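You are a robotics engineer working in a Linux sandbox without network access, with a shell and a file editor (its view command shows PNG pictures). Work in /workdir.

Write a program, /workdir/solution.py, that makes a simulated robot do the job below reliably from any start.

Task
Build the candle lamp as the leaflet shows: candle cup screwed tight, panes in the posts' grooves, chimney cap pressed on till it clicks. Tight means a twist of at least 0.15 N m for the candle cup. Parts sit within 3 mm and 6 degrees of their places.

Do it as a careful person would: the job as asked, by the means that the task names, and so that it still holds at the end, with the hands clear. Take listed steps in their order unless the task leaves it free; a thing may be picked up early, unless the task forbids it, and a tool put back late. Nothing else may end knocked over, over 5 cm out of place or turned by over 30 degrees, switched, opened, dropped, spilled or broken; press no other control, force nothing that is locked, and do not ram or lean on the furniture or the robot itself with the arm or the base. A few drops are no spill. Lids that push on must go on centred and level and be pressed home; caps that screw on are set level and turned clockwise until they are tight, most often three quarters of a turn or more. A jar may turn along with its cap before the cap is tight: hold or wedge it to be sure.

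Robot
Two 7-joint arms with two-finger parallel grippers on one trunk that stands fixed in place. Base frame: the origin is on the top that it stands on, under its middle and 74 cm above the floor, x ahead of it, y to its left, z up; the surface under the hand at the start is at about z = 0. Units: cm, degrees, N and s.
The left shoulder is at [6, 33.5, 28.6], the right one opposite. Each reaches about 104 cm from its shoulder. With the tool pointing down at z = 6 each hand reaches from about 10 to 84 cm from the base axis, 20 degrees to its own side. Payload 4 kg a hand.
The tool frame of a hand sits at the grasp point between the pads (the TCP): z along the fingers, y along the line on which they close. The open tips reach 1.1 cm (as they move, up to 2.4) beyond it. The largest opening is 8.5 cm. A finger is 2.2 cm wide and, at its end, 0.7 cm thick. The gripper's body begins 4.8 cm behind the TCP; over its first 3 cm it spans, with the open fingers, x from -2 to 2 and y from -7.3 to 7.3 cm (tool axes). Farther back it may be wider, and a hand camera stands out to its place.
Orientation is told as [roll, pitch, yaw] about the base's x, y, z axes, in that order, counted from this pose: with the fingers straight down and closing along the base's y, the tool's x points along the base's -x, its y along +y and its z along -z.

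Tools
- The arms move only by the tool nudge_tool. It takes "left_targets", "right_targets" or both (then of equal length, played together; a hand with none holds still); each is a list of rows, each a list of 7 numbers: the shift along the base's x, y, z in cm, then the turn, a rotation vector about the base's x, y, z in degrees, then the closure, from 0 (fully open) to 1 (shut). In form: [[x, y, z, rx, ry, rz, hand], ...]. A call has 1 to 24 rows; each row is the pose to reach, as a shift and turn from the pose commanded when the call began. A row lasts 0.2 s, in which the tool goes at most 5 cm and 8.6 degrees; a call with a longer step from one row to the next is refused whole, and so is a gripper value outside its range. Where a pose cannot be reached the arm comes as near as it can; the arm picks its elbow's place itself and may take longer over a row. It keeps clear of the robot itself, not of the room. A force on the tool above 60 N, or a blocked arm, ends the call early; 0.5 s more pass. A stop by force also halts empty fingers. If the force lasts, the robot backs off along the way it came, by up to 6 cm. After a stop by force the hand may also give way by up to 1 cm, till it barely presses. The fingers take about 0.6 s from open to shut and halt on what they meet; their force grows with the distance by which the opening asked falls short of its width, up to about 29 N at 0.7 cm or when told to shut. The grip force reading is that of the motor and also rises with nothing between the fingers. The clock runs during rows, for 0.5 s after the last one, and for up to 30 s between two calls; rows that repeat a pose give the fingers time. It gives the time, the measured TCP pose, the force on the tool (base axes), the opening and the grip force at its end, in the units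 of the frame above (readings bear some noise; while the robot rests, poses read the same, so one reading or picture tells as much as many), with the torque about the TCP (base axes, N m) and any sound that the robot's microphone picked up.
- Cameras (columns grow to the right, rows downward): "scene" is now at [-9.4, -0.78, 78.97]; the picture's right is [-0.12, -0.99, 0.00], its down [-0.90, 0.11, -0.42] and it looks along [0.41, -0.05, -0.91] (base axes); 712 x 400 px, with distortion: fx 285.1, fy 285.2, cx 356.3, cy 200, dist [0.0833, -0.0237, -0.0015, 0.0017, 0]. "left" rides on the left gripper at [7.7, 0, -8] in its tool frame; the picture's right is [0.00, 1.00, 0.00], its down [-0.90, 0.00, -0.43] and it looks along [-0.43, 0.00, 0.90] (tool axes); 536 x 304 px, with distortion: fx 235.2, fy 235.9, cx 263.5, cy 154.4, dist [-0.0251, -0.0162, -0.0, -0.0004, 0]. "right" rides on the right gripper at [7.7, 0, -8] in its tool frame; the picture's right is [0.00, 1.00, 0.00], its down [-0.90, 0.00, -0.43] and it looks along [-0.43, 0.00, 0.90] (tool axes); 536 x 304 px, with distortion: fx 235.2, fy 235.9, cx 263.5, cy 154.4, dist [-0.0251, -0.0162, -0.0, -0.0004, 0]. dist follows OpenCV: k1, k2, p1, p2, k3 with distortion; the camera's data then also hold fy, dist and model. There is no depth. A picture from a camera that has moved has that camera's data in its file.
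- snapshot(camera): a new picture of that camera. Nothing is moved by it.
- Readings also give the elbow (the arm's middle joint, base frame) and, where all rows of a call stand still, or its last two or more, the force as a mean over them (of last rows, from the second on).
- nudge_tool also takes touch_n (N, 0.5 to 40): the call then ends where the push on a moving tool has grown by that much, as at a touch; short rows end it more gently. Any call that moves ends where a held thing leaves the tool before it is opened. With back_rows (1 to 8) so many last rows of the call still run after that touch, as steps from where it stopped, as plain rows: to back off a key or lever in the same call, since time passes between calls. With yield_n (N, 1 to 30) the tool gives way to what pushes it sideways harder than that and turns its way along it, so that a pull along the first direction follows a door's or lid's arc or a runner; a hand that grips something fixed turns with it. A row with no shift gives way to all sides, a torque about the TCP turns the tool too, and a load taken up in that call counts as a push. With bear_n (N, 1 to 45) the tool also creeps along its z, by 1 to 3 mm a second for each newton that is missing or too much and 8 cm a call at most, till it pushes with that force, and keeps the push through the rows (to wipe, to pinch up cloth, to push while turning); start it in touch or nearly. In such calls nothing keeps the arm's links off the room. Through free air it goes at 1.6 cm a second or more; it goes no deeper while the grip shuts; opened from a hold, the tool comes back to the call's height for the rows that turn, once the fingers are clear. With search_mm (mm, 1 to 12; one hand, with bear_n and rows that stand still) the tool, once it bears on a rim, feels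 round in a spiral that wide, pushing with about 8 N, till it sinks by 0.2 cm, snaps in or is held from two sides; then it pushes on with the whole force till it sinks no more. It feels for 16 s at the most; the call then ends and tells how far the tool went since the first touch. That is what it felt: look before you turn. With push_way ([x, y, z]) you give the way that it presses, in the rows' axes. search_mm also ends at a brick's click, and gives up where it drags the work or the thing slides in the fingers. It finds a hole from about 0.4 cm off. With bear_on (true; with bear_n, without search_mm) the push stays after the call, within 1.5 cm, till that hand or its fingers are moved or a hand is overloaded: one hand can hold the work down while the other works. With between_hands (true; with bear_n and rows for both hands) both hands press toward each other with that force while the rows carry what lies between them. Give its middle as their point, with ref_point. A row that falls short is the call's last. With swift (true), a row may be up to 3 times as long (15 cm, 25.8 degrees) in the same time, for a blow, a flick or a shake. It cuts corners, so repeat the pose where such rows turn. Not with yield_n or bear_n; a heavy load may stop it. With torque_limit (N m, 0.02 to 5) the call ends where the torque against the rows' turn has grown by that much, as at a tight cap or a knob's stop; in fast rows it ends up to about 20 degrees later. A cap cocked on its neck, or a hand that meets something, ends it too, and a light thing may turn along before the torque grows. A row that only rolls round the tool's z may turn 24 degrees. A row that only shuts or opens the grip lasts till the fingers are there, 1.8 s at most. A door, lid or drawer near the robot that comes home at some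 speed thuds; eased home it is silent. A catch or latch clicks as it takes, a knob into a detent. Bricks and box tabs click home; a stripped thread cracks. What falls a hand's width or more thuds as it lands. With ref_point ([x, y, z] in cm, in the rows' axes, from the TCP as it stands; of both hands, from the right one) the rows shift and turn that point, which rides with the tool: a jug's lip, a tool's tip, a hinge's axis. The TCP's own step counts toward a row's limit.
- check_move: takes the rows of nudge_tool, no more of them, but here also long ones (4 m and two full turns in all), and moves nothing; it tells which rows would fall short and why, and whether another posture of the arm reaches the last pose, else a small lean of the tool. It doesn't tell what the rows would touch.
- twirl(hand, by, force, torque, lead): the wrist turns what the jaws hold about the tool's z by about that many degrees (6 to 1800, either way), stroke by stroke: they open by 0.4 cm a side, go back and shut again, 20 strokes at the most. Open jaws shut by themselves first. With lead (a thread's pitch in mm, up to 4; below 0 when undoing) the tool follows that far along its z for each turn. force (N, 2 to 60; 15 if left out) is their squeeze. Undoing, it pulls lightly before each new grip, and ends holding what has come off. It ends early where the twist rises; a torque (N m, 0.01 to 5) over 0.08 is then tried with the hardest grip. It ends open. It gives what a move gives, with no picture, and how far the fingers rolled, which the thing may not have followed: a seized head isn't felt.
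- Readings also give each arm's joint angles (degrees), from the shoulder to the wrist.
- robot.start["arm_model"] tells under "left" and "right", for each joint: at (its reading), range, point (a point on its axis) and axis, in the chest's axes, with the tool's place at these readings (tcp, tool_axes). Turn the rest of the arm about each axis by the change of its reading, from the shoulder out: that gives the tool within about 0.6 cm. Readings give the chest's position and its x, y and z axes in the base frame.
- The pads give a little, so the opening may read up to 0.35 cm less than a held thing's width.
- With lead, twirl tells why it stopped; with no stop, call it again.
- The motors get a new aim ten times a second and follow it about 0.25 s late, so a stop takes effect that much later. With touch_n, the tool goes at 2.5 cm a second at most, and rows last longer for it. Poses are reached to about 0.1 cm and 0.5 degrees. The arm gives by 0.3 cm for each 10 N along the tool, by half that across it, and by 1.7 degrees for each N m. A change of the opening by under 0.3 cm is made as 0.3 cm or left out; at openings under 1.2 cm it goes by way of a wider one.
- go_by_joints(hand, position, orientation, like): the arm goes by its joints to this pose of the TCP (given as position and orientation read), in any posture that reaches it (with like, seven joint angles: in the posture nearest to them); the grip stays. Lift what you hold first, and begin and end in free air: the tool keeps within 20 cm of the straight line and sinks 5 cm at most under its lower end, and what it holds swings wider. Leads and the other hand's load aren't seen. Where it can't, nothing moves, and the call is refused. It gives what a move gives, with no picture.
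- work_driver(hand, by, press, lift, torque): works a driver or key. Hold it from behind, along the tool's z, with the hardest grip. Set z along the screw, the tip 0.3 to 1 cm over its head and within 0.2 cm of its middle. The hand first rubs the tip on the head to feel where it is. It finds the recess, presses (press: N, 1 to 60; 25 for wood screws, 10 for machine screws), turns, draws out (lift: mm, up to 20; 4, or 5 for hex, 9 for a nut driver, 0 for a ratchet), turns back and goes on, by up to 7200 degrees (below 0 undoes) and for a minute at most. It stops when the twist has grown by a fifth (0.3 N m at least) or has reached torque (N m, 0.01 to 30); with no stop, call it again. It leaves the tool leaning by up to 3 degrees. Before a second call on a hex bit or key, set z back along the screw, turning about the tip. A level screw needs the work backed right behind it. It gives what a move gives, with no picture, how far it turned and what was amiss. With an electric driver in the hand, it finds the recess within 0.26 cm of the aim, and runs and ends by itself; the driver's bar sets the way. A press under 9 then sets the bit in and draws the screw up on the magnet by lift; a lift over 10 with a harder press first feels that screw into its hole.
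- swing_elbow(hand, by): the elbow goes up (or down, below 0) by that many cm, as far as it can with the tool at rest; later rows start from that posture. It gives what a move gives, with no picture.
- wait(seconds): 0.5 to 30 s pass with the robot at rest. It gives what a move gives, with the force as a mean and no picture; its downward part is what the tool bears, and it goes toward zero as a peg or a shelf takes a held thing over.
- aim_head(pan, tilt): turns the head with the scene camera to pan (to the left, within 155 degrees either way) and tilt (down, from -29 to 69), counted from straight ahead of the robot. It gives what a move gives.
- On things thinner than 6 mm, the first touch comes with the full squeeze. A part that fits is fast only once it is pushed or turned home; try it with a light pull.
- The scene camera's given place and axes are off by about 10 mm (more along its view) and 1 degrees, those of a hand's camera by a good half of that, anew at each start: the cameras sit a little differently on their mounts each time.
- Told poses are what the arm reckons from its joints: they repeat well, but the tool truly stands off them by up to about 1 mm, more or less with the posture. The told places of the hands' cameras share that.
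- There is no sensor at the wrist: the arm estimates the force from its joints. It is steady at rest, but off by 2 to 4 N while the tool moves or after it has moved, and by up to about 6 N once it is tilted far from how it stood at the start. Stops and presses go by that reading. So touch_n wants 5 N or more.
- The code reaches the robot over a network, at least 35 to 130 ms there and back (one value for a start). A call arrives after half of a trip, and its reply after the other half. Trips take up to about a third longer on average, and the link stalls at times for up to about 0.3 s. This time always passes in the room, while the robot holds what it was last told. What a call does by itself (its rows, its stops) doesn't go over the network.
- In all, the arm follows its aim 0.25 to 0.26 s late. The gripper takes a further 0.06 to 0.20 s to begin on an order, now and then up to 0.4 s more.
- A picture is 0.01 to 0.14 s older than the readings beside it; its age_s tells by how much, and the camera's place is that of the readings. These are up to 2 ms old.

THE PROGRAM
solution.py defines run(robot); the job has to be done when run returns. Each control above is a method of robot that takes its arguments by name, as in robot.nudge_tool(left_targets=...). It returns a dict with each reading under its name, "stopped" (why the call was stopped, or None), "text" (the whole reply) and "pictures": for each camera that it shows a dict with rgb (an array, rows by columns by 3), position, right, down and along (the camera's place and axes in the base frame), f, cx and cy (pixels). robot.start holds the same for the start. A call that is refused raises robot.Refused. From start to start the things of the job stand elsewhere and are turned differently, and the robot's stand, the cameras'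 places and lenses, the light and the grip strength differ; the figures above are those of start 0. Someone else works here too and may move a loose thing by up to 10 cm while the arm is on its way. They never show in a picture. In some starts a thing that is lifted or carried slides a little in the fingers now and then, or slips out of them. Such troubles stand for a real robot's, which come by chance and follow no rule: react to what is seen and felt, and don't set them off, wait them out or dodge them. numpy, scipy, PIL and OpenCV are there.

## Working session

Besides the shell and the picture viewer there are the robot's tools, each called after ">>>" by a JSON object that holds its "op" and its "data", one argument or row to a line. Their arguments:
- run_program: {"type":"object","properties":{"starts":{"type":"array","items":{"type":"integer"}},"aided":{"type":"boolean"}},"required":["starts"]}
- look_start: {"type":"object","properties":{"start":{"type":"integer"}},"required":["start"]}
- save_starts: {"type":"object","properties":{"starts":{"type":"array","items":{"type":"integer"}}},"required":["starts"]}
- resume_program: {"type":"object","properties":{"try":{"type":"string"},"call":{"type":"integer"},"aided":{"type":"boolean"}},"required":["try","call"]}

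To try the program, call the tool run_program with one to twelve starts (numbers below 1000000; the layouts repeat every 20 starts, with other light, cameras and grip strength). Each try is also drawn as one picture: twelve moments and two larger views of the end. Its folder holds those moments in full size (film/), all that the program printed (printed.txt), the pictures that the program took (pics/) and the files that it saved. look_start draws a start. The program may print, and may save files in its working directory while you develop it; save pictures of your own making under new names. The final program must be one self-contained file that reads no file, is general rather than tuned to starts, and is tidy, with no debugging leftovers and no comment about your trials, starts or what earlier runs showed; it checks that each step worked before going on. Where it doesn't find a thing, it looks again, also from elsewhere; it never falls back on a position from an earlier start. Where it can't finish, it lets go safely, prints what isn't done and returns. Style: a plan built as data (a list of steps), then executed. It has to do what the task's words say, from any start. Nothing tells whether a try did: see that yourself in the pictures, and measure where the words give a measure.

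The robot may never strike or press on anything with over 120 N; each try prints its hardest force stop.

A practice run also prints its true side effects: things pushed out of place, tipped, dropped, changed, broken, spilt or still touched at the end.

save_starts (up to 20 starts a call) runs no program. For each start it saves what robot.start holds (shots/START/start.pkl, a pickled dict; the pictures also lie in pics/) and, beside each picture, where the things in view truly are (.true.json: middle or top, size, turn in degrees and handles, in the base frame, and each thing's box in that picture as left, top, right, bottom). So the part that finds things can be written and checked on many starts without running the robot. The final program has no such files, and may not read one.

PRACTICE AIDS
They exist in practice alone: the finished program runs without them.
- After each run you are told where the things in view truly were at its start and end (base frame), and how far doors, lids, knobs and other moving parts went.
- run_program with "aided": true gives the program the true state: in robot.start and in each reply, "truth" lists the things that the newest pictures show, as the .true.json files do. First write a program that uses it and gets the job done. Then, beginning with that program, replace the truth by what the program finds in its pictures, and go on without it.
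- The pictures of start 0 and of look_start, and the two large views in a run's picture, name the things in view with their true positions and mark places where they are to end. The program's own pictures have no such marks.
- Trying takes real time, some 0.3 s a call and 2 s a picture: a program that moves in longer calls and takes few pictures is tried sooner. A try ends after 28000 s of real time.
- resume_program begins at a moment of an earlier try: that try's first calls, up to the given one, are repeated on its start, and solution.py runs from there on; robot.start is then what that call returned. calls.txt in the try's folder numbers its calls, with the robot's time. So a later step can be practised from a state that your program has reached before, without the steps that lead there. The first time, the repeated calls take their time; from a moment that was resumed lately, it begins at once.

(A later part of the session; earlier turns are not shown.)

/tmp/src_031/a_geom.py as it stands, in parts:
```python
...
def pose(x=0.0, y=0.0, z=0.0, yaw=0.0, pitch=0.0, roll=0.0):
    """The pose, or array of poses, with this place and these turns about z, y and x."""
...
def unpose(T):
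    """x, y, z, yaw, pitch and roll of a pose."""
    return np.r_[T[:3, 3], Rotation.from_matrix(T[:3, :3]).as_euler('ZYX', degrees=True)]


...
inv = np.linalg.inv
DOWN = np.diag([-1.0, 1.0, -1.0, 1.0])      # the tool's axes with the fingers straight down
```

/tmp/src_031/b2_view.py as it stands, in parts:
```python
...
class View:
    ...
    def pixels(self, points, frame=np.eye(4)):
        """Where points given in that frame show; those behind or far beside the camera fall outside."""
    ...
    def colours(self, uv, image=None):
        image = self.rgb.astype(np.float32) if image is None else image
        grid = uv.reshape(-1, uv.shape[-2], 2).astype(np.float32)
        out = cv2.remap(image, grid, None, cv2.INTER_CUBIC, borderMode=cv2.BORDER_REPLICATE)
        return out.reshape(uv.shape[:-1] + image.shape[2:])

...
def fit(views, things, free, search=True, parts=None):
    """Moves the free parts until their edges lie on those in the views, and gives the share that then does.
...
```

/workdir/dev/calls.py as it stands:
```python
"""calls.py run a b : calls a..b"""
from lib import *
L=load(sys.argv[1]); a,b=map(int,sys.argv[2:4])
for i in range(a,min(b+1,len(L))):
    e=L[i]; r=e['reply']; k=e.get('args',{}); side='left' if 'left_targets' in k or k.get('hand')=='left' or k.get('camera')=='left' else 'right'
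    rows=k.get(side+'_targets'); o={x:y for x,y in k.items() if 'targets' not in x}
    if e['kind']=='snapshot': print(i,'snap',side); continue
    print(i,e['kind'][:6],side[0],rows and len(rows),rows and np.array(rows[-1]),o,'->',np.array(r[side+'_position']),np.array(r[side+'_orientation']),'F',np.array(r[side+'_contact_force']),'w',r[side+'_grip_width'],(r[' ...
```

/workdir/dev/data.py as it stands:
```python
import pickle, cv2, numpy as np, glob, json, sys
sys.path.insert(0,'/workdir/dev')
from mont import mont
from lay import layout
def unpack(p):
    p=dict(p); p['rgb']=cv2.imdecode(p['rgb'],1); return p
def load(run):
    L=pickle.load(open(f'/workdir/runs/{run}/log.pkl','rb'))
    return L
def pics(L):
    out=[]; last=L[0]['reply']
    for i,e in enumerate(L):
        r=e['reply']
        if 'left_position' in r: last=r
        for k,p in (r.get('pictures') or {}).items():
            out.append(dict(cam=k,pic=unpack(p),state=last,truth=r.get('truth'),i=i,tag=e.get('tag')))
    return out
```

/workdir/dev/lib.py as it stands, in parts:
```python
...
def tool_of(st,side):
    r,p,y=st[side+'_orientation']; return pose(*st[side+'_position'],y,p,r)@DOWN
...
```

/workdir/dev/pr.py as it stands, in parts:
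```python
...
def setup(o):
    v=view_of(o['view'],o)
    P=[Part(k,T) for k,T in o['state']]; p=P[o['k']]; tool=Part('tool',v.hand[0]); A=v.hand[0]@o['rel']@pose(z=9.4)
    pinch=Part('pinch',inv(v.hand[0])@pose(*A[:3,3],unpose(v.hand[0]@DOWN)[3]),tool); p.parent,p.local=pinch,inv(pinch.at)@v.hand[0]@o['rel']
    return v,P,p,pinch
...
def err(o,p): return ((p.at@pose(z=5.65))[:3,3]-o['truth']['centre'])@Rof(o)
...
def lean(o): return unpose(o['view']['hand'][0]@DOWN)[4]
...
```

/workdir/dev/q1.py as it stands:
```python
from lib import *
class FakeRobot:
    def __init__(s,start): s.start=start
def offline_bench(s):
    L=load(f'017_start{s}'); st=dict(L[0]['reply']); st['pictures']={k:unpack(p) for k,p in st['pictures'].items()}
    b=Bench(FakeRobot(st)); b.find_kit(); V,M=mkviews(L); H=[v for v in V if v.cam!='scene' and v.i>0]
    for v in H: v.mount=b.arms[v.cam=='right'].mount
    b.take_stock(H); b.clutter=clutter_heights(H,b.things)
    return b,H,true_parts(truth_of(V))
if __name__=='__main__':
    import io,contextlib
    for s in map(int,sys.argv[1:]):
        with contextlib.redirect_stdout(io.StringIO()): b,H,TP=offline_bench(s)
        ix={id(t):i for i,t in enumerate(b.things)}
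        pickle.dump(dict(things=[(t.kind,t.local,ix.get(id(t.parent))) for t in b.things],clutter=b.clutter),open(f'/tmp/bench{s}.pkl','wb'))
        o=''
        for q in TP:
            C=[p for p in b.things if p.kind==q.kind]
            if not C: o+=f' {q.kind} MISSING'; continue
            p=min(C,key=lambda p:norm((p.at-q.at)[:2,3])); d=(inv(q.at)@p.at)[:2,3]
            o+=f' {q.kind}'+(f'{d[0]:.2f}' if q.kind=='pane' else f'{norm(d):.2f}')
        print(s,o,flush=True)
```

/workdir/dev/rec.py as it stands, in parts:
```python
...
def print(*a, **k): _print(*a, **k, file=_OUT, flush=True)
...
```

View /tmp/z.png

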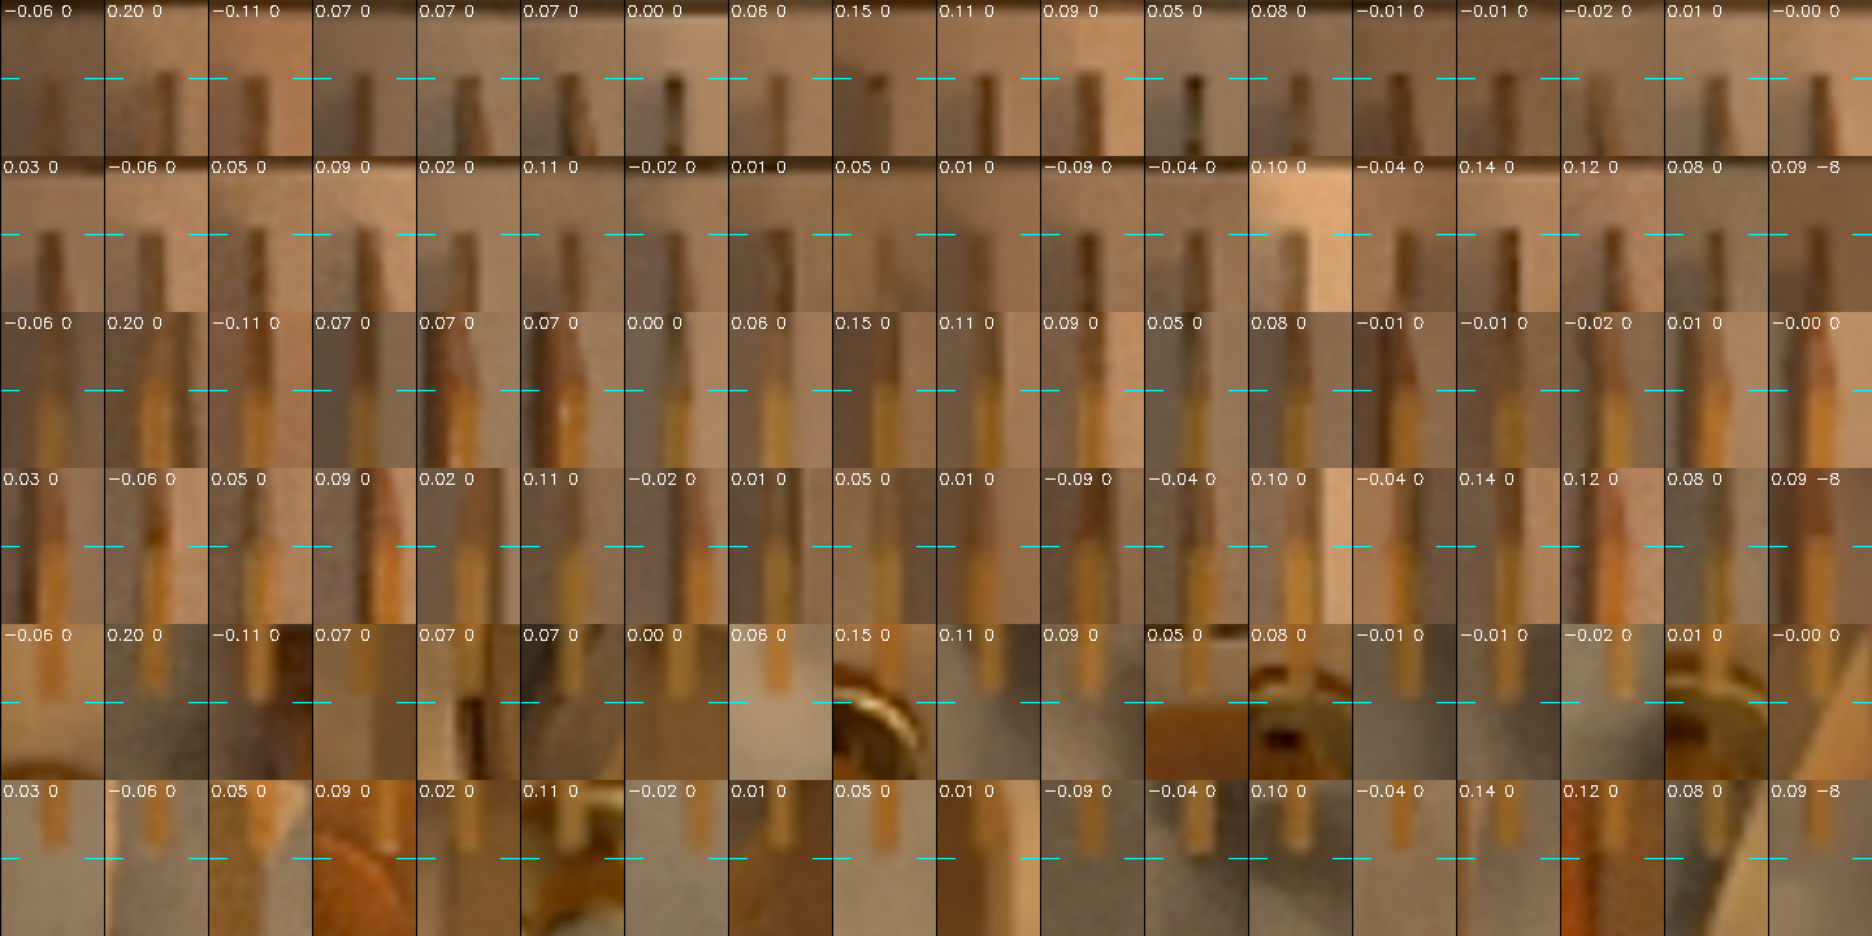

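```bash
cd /workdir/dev && cat > py3.py <<'EOF'
from lib import *
for run,a,b in (('031_start71',266,315),('031_start70',218,230),('031_start63',279,292),('031_start78',261,275)):
    L=load(run)
    for i in range(a,b):
        e=L[i]
        if e['kind']=='nudge_tool':
            s='left' if 'left_targets' in e['args'] else 'right'; r=e['reply']; T=tool_of(r,s); R=pose(yaw=unpose(T@DOWN)[3])[:3,:3]
            print(run[-2:],i,len(e['args'][s+'_targets']),e['args'].get('touch_n'),'z %.2f'%T[2,3],'F',np.array(r[s+'_contact_force'])@R,'T',np.array(r[s+'_wrist_torque'])@R,r[s+'_finger_force'],(r['stopped'] or '')[:60])
        else: print(i,e['kind'])
EOF
python py3.py
```

```text
71 266 3 None z 14.16 F [-1.  -1.1 -2.1] T [ 0.2  -0.23  0.07] 15.7 
71 267 24 None z 29.11 F [ 2.37  0.62 -2.  ] T [-0.04  0.45 -0.01] 15.9 
71 268 5 None z 27.73 F [-0.45 -0.89  0.6 ] T [0.13 0.02 0.16] 16.1 
269 snapshot
71 270 3 None z 27.74 F [ 0.83 -0.66  0.8 ] T [0.08 0.25 0.12] 16.2 
71 271 24 6 z 24.64 F [-0.55 -0.31 -0.5 ] T [-0.02 -0.07  0.03] 16.2 
71 272 14 6 z 24.54 F [ 0.56 -1.42  0.7 ] T [0.14 0.14 0.03] 16.2 stopped in row 4 (right hand): the force on the tool changed
71 273 3 None z 25.94 F [ 0.28 -2.08 -1.5 ] T [0.22 0.11 0.11] 16.3 
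71 274 24 6 z 24.55 F [ 0.95 -1.86  1.3 ] T [0.17 0.2  0.06] 15.8 stopped in row 14 (right hand): the force on the tool change
71 275 3 None z 25.92 F [-0.11 -1.04 -0.6 ] T [ 0.14  0.05 -0.01] 16.6 
71 276 24 6 z 24.53 F [ 1.98 -2.49  1.4 ] T [0.33 0.42 0.03] 16.1 stopped in row 14 (right hand): the force on the tool change
71 277 3 None z 25.91 F [ 2.74 -0.51  0.6 ] T [0.06 0.53 0.1 ] 16.5 
71 278 24 6 z 24.40 F [ 2.04 -1.15 -0.7 ] T [0.12 0.28 0.09] 16.0 stopped in row 16 (right hand): the force on the tool change
71 279 2 None z 27.06 F [ 0.91 -0.54 -3.1 ] T [ 0.04  0.07 -0.11] 16.4 
71 280 2 None z 27.76 F [ 0.5  -1.13 -2.5 ] T [ 0.19  0.27 -0.03] 16.5 
281 snapshot
71 282 3 None z 25.96 F [ 0.58 -0.41 -0.5 ] T [0.06 0.12 0.04] 16.2 
71 283 24 6 z 24.39 F [0.  0.  0.3] T [-0.08  0.09 -0.03] 16.0 stopped in row 16 (right hand): the force on the tool change
71 284 4 None z 25.94 F [ 1.03 -1.24 -0.6 ] T [ 0.13  0.2  -0.11] 16.3 
71 285 24 6 z 24.37 F [ 1.8 -0.4  0.9] T [-0.06  0.2   0.02] 15.5 stopped in row 15 (right hand): the force on the tool change
71 286 4 None z 25.94 F [ 1.54 -1.86 -1.5 ] T [ 0.2   0.29 -0.05] 16.2 
71 287 24 6 z 24.38 F [0.87 0.25 2.1 ] T [-0.08  0.25  0.09] 16.4 stopped in row 14 (right hand): the force on the tool change
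71 288 4 None z 25.94 F [ 0.38 -0.44 -0.5 ] T [ 0.11  0.01 -0.09] 16.2 
71 289 24 6 z 24.37 F [ 0.54 -1.94  0.9 ] T [0.28 0.11 0.09] 15.8 stopped in row 14 (right hand): the force on the tool change
71 290 2 None z 27.09 F [ 1.7  -0.41 -1.2 ] T [-0.02  0.34 -0.02] 16.0 
71 291 2 None z 27.77 F [ 1.94 -1.17 -1.4 ] T [ 0.12  0.23 -0.02] 16.2 
292 snapshot
71 293 3 None z 25.94 F [ 1.7 -0.4  0.2] T [-0.03  0.25  0.07] 16.3 
71 294 24 6 z 24.50 F [ 1.58 -0.83 -1.  ] T [0.15 0.32 0.01] 15.5 stopped in row 15 (right hand): the force on the tool change
71 295 3 None z 25.92 F [ 1.74 -1.82 -1.4 ] T [ 0.25  0.32 -0.07] 16.0 
71 296 24 6 z 24.40 F [ 1.85 -1.8  -0.3 ] T [0.19 0.3  0.08] 15.9 stopped in row 16 (right hand): the force on the tool change
71 297 4 None z 25.96 F [ 1.51  0.06 -3.1 ] T [-0.05  0.29 -0.04] 15.9 
71 298 24 6 z 24.41 F [ 1.17 -0.3   0.  ] T [-0.08  0.2   0.05] 16.2 stopped in row 15 (right hand): the force on the tool change
71 299 4 None z 25.98 F [ 1.74  0.51 -1.1 ] T [0.02 0.25 0.01] 16.6 
71 300 24 6 z 24.40 F [0.55 0.91 1.5 ] T [-0.18  0.07  0.05] 16.1 stopped in row 15 (right hand): the force on the tool change
71 301 2 None z 27.04 F [ 0.13  0.43 -0.8 ] T [-0.13 -0.   -0.06] 16.1 
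71 302 2 None z 27.77 F [ 2.47  0.95 -1.  ] T [-0.11  0.54  0.06] 16.2 
303 snapshot
71 304 3 None z 25.91 F [ 1.62 -1.13 -1.4 ] T [0.16 0.18 0.03] 16.1 
71 305 24 6 z 24.36 F [ 1.73  0.   -1.4 ] T [-0.    0.43  0.06] 16.8 stopped in row 16 (right hand): the force on the tool change
71 306 4 None z 25.99 F [ 0.79  0.14 -1.6 ] T [-0.03  0.22  0.06] 16.1 
71 307 24 6 z 24.36 F [ 0.42 -1.24  1.2 ] T [0.1  0.07 0.01] 15.9 stopped in row 16 (right hand): the force on the tool change
71 308 4 None z 25.93 F [ 0.84 -0.16 -0.6 ] T [-0.02 -0.    0.02] 16.3 
71 309 24 6 z 24.33 F [ 0.96 -2.57  0.  ] T [0.31 0.36 0.05] 16.0 stopped in row 16 (right hand): the force on the tool change
71 310 4 None z 25.97 F [ 2.08 -0.85 -0.3 ] T [0.13 0.26 0.03] 15.9 
71 311 24 6 z 23.91 F [ 0.41 -1.15 -0.2 ] T [0.12 0.04 0.08] 15.8 stopped in row 21 (right hand): the force on the tool change
71 312 3 None z 26.96 F [ 0.12 -0.08  0.1 ] T [-0.01  0.1   0.  ] 16.3 
71 313 2 None z 27.74 F [ 2.37 -0.19 -2.8 ] T [-0.02  0.35  0.02] 15.8 
314 snapshot
70 218 3 None z 14.17 F [-0.5  0.9 -3.1] T [-0.17 -0.19 -0.19] 33.9 
70 219 21 None z 27.70 F [ 0.04 -2.55 -2.1 ] T [ 0.32  0.13 -0.08] 33.9 
220 snapshot
70 221 3 None z 27.66 F [-0.17 -1.57 -3.  ] T [ 0.18  0.07 -0.13] 33.8 
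70 222 24 6 z 24.61 F [-0.29  1.37 -3.5 ] T [-0.12  0.06 -0.14] 33.6 
70 223 14 6 z 23.43 F [-1.8  -0.18 -1.7 ] T [ 0.13 -0.13 -0.07] 34.0 stopped in row 12 (right hand): the force on the tool change
70 224 4 None z 25.88 F [ 1.02 -1.42 -4.2 ] T [ 0.28  0.18 -0.22] 33.9 
70 225 24 6 z 22.82 F [-0.67  0.27 -2.9 ] T [ 0.08 -0.07 -0.06] 34.0 
70 226 21 6 z 13.69 F [-0.62 -1.87 -0.9 ] T [ 0.34  0.   -0.16] 33.5 
70 227 20 6 z 12.87 F [-0.51 -1.44 -1.6 ] T [ 0.23  0.11 -0.1 ] 33.5 stopped in row 10 (right hand): the force on the tool change
70 228 1 None z 12.86 F [ 0.02 -1.53  0.9 ] T [ 0.21  0.08 -0.1 ] 34.0 
229 snapshot
63 279 3 None z 14.11 F [ 1.    0.04 -2.4 ] T [0.15 0.31 0.02] 21.0 
63 280 12 None z 27.73 F [ 1.16 -1.65 -0.8 ] T [ 0.24  0.14 -0.06] 21.3 
281 snapshot
63 282 3 None z 27.72 F [ 0.66 -1.72 -0.9 ] T [ 0.22  0.   -0.09] 21.0 
63 283 24 6 z 24.67 F [ 1.05 -0.25 -0.1 ] T [0.23 0.26 0.19] 20.8 
63 284 14 6 z 23.45 F [-0.82  0.08  3.5 ] T [ 0.35 -0.01  0.21] 20.8 stopped in row 12 (left hand): the force on the tool changed
63 285 4 None z 25.97 F [ 0.25  1.05 -1.1 ] T [0.11 0.24 0.16] 20.5 
63 286 24 6 z 22.86 F [-0.83  1.5   1.1 ] T [-0.02 -0.02  0.2 ] 21.3 
63 287 21 6 z 13.69 F [1.52 2.04 0.1 ] T [0.02 0.48 0.17] 21.0 
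63 288 20 6 z 11.94 F [-0.48 -0.17  1.8 ] T [ 0.44 -0.06  0.05] 21.3 stopped in row 18 (left hand): the force on the tool changed
63 289 1 None z 11.94 F [-0.08 -0.11  4.1 ] T [ 0.48 -0.05  0.06] 20.9 
290 snapshot
63 291 1 None z 11.80 F [0.38 0.16 1.4 ] T [0.27 0.14 0.04] 0.2 
78 261 3 None z 14.18 F [-1.91 -0.97  1.4 ] T [ 0.32 -0.39 -0.08] 20.6 
78 262 12 None z 27.68 F [-3.03 -0.91  1.1 ] T [-0.07 -0.43 -0.19] 20.2 
263 snapshot
78 264 3 None z 27.66 F [-3.32 -0.37  0.7 ] T [-0.1  -0.54  0.02] 20.8 
78 265 24 6 z 24.63 F [-1.93 -0.73  2.7 ] T [-0.01 -0.43  0.23] 20.8 
78 266 14 6 z 23.42 F [-2.71 -0.1   3.4 ] T [-0.04 -0.52  0.13] 21.1 stopped in row 13 (right hand): the force on the tool change
78 267 4 None z 25.89 F [-3.01 -0.18 -0.4 ] T [-0.02 -0.41  0.09] 20.6 
78 268 24 6 z 22.76 F [-3.4   0.13  0.8 ] T [-0.15 -0.61 -0.07] 20.7 
78 269 21 6 z 13.61 F [-2.52 -0.61  2.7 ] T [ 0.07 -0.43  0.02] 20.7 
78 270 20 6 z 11.93 F [-3.69 -2.16  3.5 ] T [ 0.31 -0.71  0.02] 21.0 stopped in row 17 (right hand): the force on the tool change
78 271 1 None z 11.93 F [-4.18 -1.94  6.3 ] T [ 0.34 -0.74  0.04] 20.8 
272 snapshot
78 273 1 None z 11.70 F [-3.4  -2.57  3.5 ] T [ 0.4  -0.73  0.21] 0.1 
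78 274 4 None z 19.81 F [-1.45 -1.45  1.4 ] T [-0.04 -0.24  0.02] 0.1 
```

```bash
cd /workdir/dev && cat > pu3.py <<'EOF'
from pr import *
def near_side(v,p): return np.sign((inv(p.at)@v.at)[0,3])
S=[o for o in O if o['n']==1 and o['peek'] and o['truth']['tilt']<2]
S.sort(key=lambda o:-err(o,setup(o)[2])[2]); S=S[:12]+S[12::2]
ims=[]
for o in S[:66]:
    v,P,p,pinch=setup(o); fit([v],P,{pinch:[0,.05,0,0,0,.3]}); e=err(o,p); n=near_side(v,p)
    uv=v.pixels(np.array([[n*3.55,0,11.3]]),p.at)[0]
    g=np.stack(np.meshgrid(np.arange(-14,14,.5),np.arange(-40,125,.5)),-1)+uv
    im=v.colours(g).clip(0,255); im=(255*(im/255)**.75).astype(np.uint8); im[80,:10]=(0,255,255); im[80,-10:]=(0,255,255); im[:,0]=0
    cv2.putText(im,'%.1f %d'%(e[2],lean(o)),(2,12),0,.4,(255,255,255)); ims.append(im)
cv2.imwrite('/tmp/z.png',cv2.resize(np.vstack([np.hstack(ims[i:i+22]) for i in (0,22,44)])[...,::-1],None,fx=1.4,fy=1.4))
EOF
python pu3.py
```

```text
(no output)
```

View /tmp/z.png

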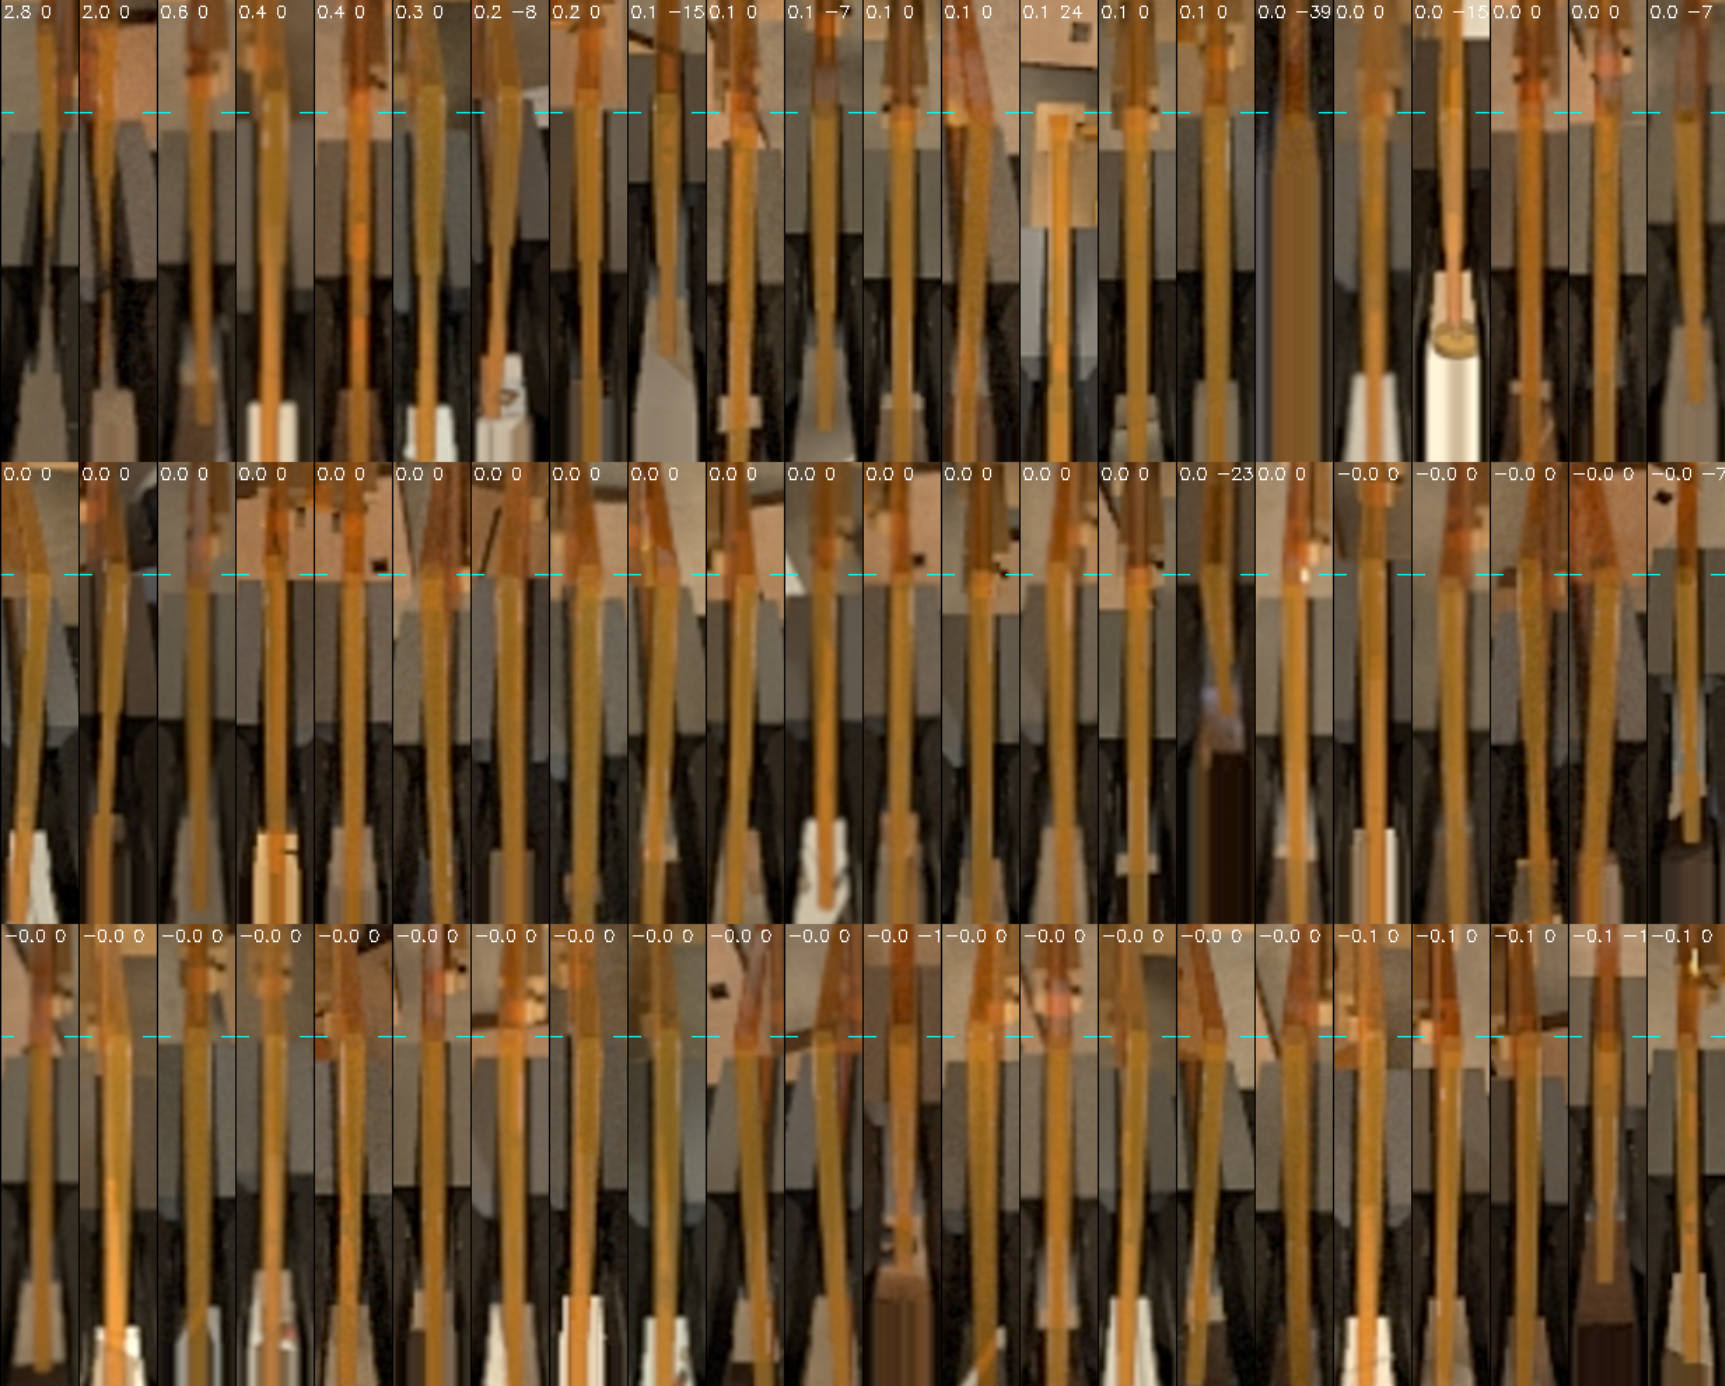

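```bash
cd /workdir/dev && grep -A90 "^pane 3" ../runs/031_start76/out.txt | head -100; grep -A40 "putting back" ../runs/030_start53/out.txt | head -20
```

```text
pane 3 in the grooves right 9.1 [ 44.13 -16.63  11.01  88.2  -39.99  -1.19] 509.8
   sight pane rack 0.51 [0.02 0.04 0.57]
   grip 0.27
   [short] 269 right row 20 (row 20: joint 1, 6 at its end (1 is at the shoulder); short by 0.4 cm and 3.0 degrees)
   [short] 270 right row 1 (row 1: joint 1, 6 at its end (1 is at the shoulder); short by 2.0 cm and 0.0 degrees)
   putting back: the right arm does not get through
   sight pane rack 0.5 [-0.27  0.06 -0.61]
   in hand pane 0.87 0 [ 0.01 -0.   -0.  ] 0.1
   poke [0.04 0.01 1.58] [1.1 2.2 6.6]
     aim [0. 0.] got [0.08 0.03]
   poke [0.   0.04 1.58] [0.2 3.7 7. ]
     aim [-0.06 -0.01] got [-0.02  0.04]
   poke [0.01 0.03 1.59] [0.2 3.1 5.8]
     aim [-0.04 -0.07] got [ 0.01 -0.02]
   poke [0.02 0.07 1.58] [0.9 2.5 6.3]
     aim [-0.04 -0.07] got [0.02 0.01]
   sight pane rack 0.53 [ 0.04 -0.03 -0.19]
   in hand pane 0.84 0 [ 0.09 -0.    0.  ] 0.1
   poke [ 0.03 -0.01  1.58] [0.4 3.  6.5]
     aim [-0.06 -0.12] got [ 0.01 -0.11]
   poke [0.04 0.04 1.58] [0.6 3.5 6. ]
     aim [-0.13 -0.06] got [-0.05 -0.  ]
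   poke [0.   0.01 1.57] [0.9 2.5 7. ]
     aim [-0.05  0.08] got [-0.01  0.11]
   poke [0.03 0.07 1.58] [1.4 2.9 6.9]
     aim [-0.13 -0.12] got [-0.06 -0.03]
   sight pane rack 0.55 [ 0.08 -0.    0.53]
   in hand pane 0.84 0 [-0.07  0.    0.  ] 0.1
   poke [0.02 0.05 1.57] [0.5 3.5 6.7]
     aim [ 0.03 -0.1 ] got [ 0.09 -0.04]
   poke [0.04 0.03 1.57] [2.  3.5 6.3]
     aim [0.03 0.08] got [0.11 0.14]
   poke [0.02 0.07 1.57] [1.  3.4 6.3]
     aim [-0.17  0.03] got [-0.12  0.14]
   poke [0.05 0.05 1.57] [0.1 2.5 7.1]
     aim [-0.13 -0.17] got [-0.05 -0.08]
   sight pane rack 0.53 [-0.05 -0.   -0.18]
   in hand pane 0.85 0 [ 0.03 -0.    0.  ] 0.1
   poke [0.02 0.06 1.55] [0.6 3.2 7. ]
     aim [-0.19 -0.03] got [-0.16  0.06]
   poke [0.02 0.04 1.57] [0.4 2.7 6.3]
     aim [ 0.03 -0.18] got [ 0.06 -0.09]
   poke [0.07 0.04 1.58] [0.9 3.3 7.4]
     aim [-0.03  0.06] got [0.05 0.15]
   poke [0.06 0.04 1.55] [0.6 2.9 6.4]
     aim [-0.19 -0.16] got [-0.12 -0.07]
   sight pane rack 0.51 [-0.08 -0.   -0.35]
   in hand pane 0.81 0 [-0.  0.  0.] 0.0
   poke [0.05 0.06 1.57] [0.4 2.  6. ]
     aim [0. 0.] got [0.09 0.11]
   poke [0.05 0.01 1.56] [1.5 2.4 5.6]
     aim [-0.04 -0.06] got [0.05 0.  ]
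   poke [ 0.05 -0.03  1.56] [0.2 3.4 6.7]
     aim [-0.08 -0.04] got [ 0.01 -0.02]
   poke [0.   0.01 1.57] [1.9 3.4 6.8]
     aim [-0.09  0.01] got [-0.04  0.07]
   sight pane rack 0.52 [0.13 0.04 0.46]
   in hand pane 0.87 0 [ 0.02 -0.   -0.  ] 0.1
   poke [0.06 0.03 1.57] [0.4 2.7 7.1]
     aim [-0.1  -0.09] got [-0.   -0.01]
   poke [0.06 0.01 1.56] [0.8 2.8 6.4]
     aim [-0.11 -0.14] got [-0.01 -0.08]
   poke [ 0.09 -0.    1.55] [0.  3.3 6.4]
     aim [-0.15 -0.08] got [-0.02 -0.03]
   poke [0.07 0.02 1.56] [-0.1  3.2  6.2]
     aim [-0.18 -0.05] got [-0.07  0.01]
   sight pane rack 0.52 [-0.12 -0.02 -0.63]
   in hand pane 0.78 0 [ 0.01 -0.    0.  ] 0.1
   poke [0.07 0.02 1.57] [0.8 2.7 6. ]
     aim [ 0.02 -0.14] got [ 0.13 -0.07]
   poke [0.07 0.03 1.54] [0.2 1.9 6.3]
     aim [-0.07  0.04] got [0.05 0.12]
   poke [0.07 0.01 1.56] [1.2 2.7 5.9]
     aim [-0.19 -0.16] got [-0.08 -0.1 ]
   poke [0.05 0.05 1.57] [0.5 2.5 6.7]
     aim [-0.05 -0.2 ] got [ 0.04 -0.1 ]
   retry: the right arm does not get through
pane 3 in the grooves right 9.3 [ 43.87 -16.53  11.05 -92.39  32.     1.07] 715.8
   sight pane rack 0.64 [ 0.22 -0.04  0.57]
   grip 0.0
   retry: the fingers miss the pane
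pane 3 in the grooves right 10.4 [ 44.1  -16.5   11.05 -91.82  32.     1.07] 732.5
   sight pane rack 0.64 [ 0.03 -0.02  0.08]
   grip 0.0
   retry: the fingers miss the pane
pane 3 in the grooves right 11.6 [ 44.13 -16.52  11.05 -91.74  32.     1.07] 741.0
   sight pane rack 0.55 [ 0.   -0.02  0.01]
   grip 0.0
   retry: the fingers miss the pane
pane 3 in the grooves right 11.6 [ 44.13 -16.53  11.05 -91.73  32.     1.07] 749.3
   sight pane rack 0.64 [-0.   -0.01 -0.04]
   grip 0.0
   retry: the fingers miss the pane
pane 3 in the grooves right 11.6 [ 44.12 -16.55  11.05 -91.77  32.     1.07] 757.8
   sight pane rack 0.62 [ 0.   -0.01 -0.08]
   grip 0.0
   retry: the fingers miss the pane
pane 3 in the grooves right 11.6 [ 44.12 -16.57  11.05 -91.85  32.     1.07] 765.8
   sight pane rack 0.61 [-0.01  0.07  0.16]
   grip 0.0
   putting back: the pane does not go in
   sight pane rack 0.49 [ 0.03 -0.04  0.06]
   in hand pane 0.57 0 [-0.11 -0.   -0.  ] 0.2
   poke [ 0.06 -0.1   3.69] [-0.8 -1.5  2.4]
     aim [0. 0.] got [ 0.11 -0.22]
   poke [-0.01 -0.03  3.71] [-1.4  0.6  4.4]
     aim [-0.05  0.11] got [-0.08  0.08]
   poke [0.02 0.02 2.15] [-0.7  2.7  5.6]
     aim [-0.    0.06] got [0.   0.12]
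   sight pane rack 0.47 [-0.02  0.02  0.08]
   retry: the pane does not go in
pane 1 in the grooves right 4.7 [ 23.81 -53.13  11.08  90.66 -24.    -0.85] 797.8
   sight pane rack 0.6 [-0.04  0.08 -0.14]
   grip 0.33
   sight foot 0.74 [-0.04  0.   -0.15]
   in hand pane 0.7 0 [ 0.01  0.03 -0.  ] 0.1
   poke [ 0.05  0.   -0.01] [ 0.8 -0.2  4.7]
     aim [0. 0.] got [ 0.05 -0.02]
   sight foot 0.69 [-0.02 -0.02  0.12]
   placed 0.9 [ 0.   -0.    0.1   0.    1.42 -0.1 ]
```

```bash
cd /workdir/dev && python q16.py 16 10 11; ls ../runs/031_start76; python calls.py 031_start76 262 275
```

```text
16  di:l/0.0 cu:l/0.0 scr:l16/0 ca:l/2.5 po:l/0.0 po:l/0.0 po:l/0.0 po:l/0.0 pa:l/1.7 pa:r-8/2.8 pa:l/0.0 pa:r/17.8 fr:l/0.0 ro:r/0.2 ca:r/0.0 pr:r+0 6s
10  di:r+8/1.7 cu:r/1.1 scr:r22/0 ca:r-8/18.3[gap-0.8][gap-0.2] po:r-32/5.2 po:r/0.0 po:r-8/1.0 po:l/1.1 pa:r/4.5 pa:r/1.8 pa:r/0.4 pa:r-16/2.9 fr:r-16/2.2 ro:r/0.0 ca:r/0.5 pr:r+0 6s
11  di:r-16/2.2 cu:r-24/3.7 scr:r22/0 ca:r/0.4 po:r/0.0 po:r/0.7 po:r-8/0.8 po:r/0.0 pa:r/4.2 pa:r/3.0 pa:r/0.0 pa:r/0.0 fr:r/0.7 ro:r/0.1 ca:r-40/6.7 pr:r+0 7s
calls.txt
film
film.png
fits.pkl
log.pkl
out.txt
pics
printed.txt
solution.py
262 nudge_ l 15 [  1.62  42.59  18.18   0.14  -0.15 113.72   0.82] {} -> [35.56 38.82 38.  ] [   0.1   -0.1 -169.9] F [ 0.8  0.  -1.7] w 1.47  pane 3 i
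263 nudge_ r 10 [ 14.82  31.02 -20.87  38.24  15.82 -50.03   0.71] {} -> [ 43.77 -21.72  17.15] [ -1.5 -39.5  88.4] F [0.3 3.  1.7] w 2.48  pane 3 i
264 swing_ r None None {'hand': 'right', 'by': 4.913801747253736} -> [ 43.84 -21.71  17.13] [ -1.6 -39.7  88.5] F [0.5 3.  3.8] w 2.48  pane 3 i
265 snap right
266 nudge_ r 10 [ 0.36  5.25 -6.13 -0.   -0.    0.57  0.71] {'touch_n': 12} -> [ 44.1  -16.49  11.01] [ -1.5 -39.8  88.8] F [1.1 2.5 3.4] w 2.48  pane 3 i
267 nudge_ r 1 [0. 0. 0. 0. 0. 0. 1.] {} -> [ 44.13 -16.5   11.01] [ -1.5 -39.7  88.8] F [1.4 2.5 3.5] w 0.27  pane 3 i
268 nudge_ r 3 [0. 0. 3. 0. 0. 0. 1.] {} -> [ 44.15 -16.47  13.98] [ -1.5 -39.7  88.8] F [1.2 2.7 0.6] w 0.27  pane 3 i
269 nudge_ r 24 [-13.36   6.34  15.    -0.78  -0.04 153.34   1.  ] {} -> [ 32.4  -12.82  28.94] [  -0.8  -39.4 -153.3] F [ 4.2 -0.3 -0.4] w 0.27  pane 3 i
270 nudge_ r 2 [ 0.    0.    7.89 -0.   -0.    0.    1.  ] {} -> [ 32.26 -13.02  30.95] [  -1.4  -39.2 -153. ] F [ 3.4  1.  -0.2] w 0.27  pane 3 i
271 nudge_ r 18 [  11.9    -3.48  -15.34    0.15    0.62 -118.1     1.  ] {} -> [ 44.18 -16.5   15.57] [ -1.1 -39.8  88.8] F [1.3 3.8 2.2] w 0.27  pane 3 i
272 swing_ r None None {'hand': 'right', 'by': 6.979120397783646} -> [ 44.22 -16.47  15.6 ] [ -1.1 -39.9  88.8] F [0.1 3.1 1.3] w 0.27  pane 3 i
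273 snap right
274 nudge_ r 3 [-0.3  -0.01  0.   -0.   -0.14 -0.61  1.  ] {} -> [ 43.86 -16.45  15.51] [ -1.6 -39.8  88.3] F [1.2 3.  1.9] w 0.27  pane 3 i
275 nudge_ r 24 [ 0.   0.  -3.1 -0.  -0.   0.   1. ] {'touch_n': 6} -> [ 43.9  -16.49  12.59] [ -1.7 -39.8  88.4] F [1.2 2.9 6.6] w 0.27  pane 3 i
```

```bash
cd /workdir/dev && ls -d ../runs/*start{16,36,56,76}; for r in ../runs/*start{16,36,56,76}; do grep -H "^pane" $r/out.txt; done 2>/dev/null | cut -c1-140 | head -40; ls ../runs/031_start76/film | head -20
```

```text
../runs/024_start36
../runs/031_start76
../runs/024_start36/out.txt:pane 1 in the grooves left 1.7 [ 29.14 -15.66  11.13  87.17   0.    -1.06] 400.6
../runs/024_start36/out.txt:pane 2 in the grooves left 4.4 [ 34.51 -15.99  11.13  87.45   0.     1.12] 436.9
../runs/024_start36/out.txt:pane 3 in the grooves left 1.6 [ 39.13 -16.18  11.13  87.42   0.    -1.06] 471.9
../runs/024_start36/out.txt:pane 4 in the grooves left 17.8 [ 44.16 -16.37  11.13  87.38   0.    -1.19] 505.8
../runs/031_start76/out.txt:pane 1 in the grooves left 2.7 [ 39.17 -16.1   11.13  87.7   -8.    -0.98] 434.0
../runs/031_start76/out.txt:pane 2 in the grooves left 2.0 [ 34.51 -15.86  11.13  87.43   0.     1.23] 474.1
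../runs/031_start76/out.txt:pane 3 in the grooves right 9.1 [ 44.13 -16.63  11.01  88.2  -39.99  -1.19] 509.8
../runs/031_start76/out.txt:pane 3 in the grooves right 9.3 [ 43.87 -16.53  11.05 -92.39  32.     1.07] 715.8
../runs/031_start76/out.txt:pane 3 in the grooves right 10.4 [ 44.1  -16.5   11.05 -91.82  32.     1.07] 732.5
../runs/031_start76/out.txt:pane 3 in the grooves right 11.6 [ 44.13 -16.52  11.05 -91.74  32.     1.07] 741.0
../runs/031_start76/out.txt:pane 3 in the grooves right 11.6 [ 44.13 -16.53  11.05 -91.73  32.     1.07] 749.3
../runs/031_start76/out.txt:pane 3 in the grooves right 11.6 [ 44.12 -16.55  11.05 -91.77  32.     1.07] 757.8
../runs/031_start76/out.txt:pane 3 in the grooves right 11.6 [ 44.12 -16.57  11.05 -91.85  32.     1.07] 765.8
00_0s.png
01_27s.png
02_69s.png
03_103s.png
04_133s.png
05_192s.png
06_241s.png
07_334s.png
08_415s.png
09_523s.png
10_721s.png
11_777s.pngls: cannot access '../runs/*start16': No such file or directory
ls: cannot access '../runs/*start56': No such file or directory
```

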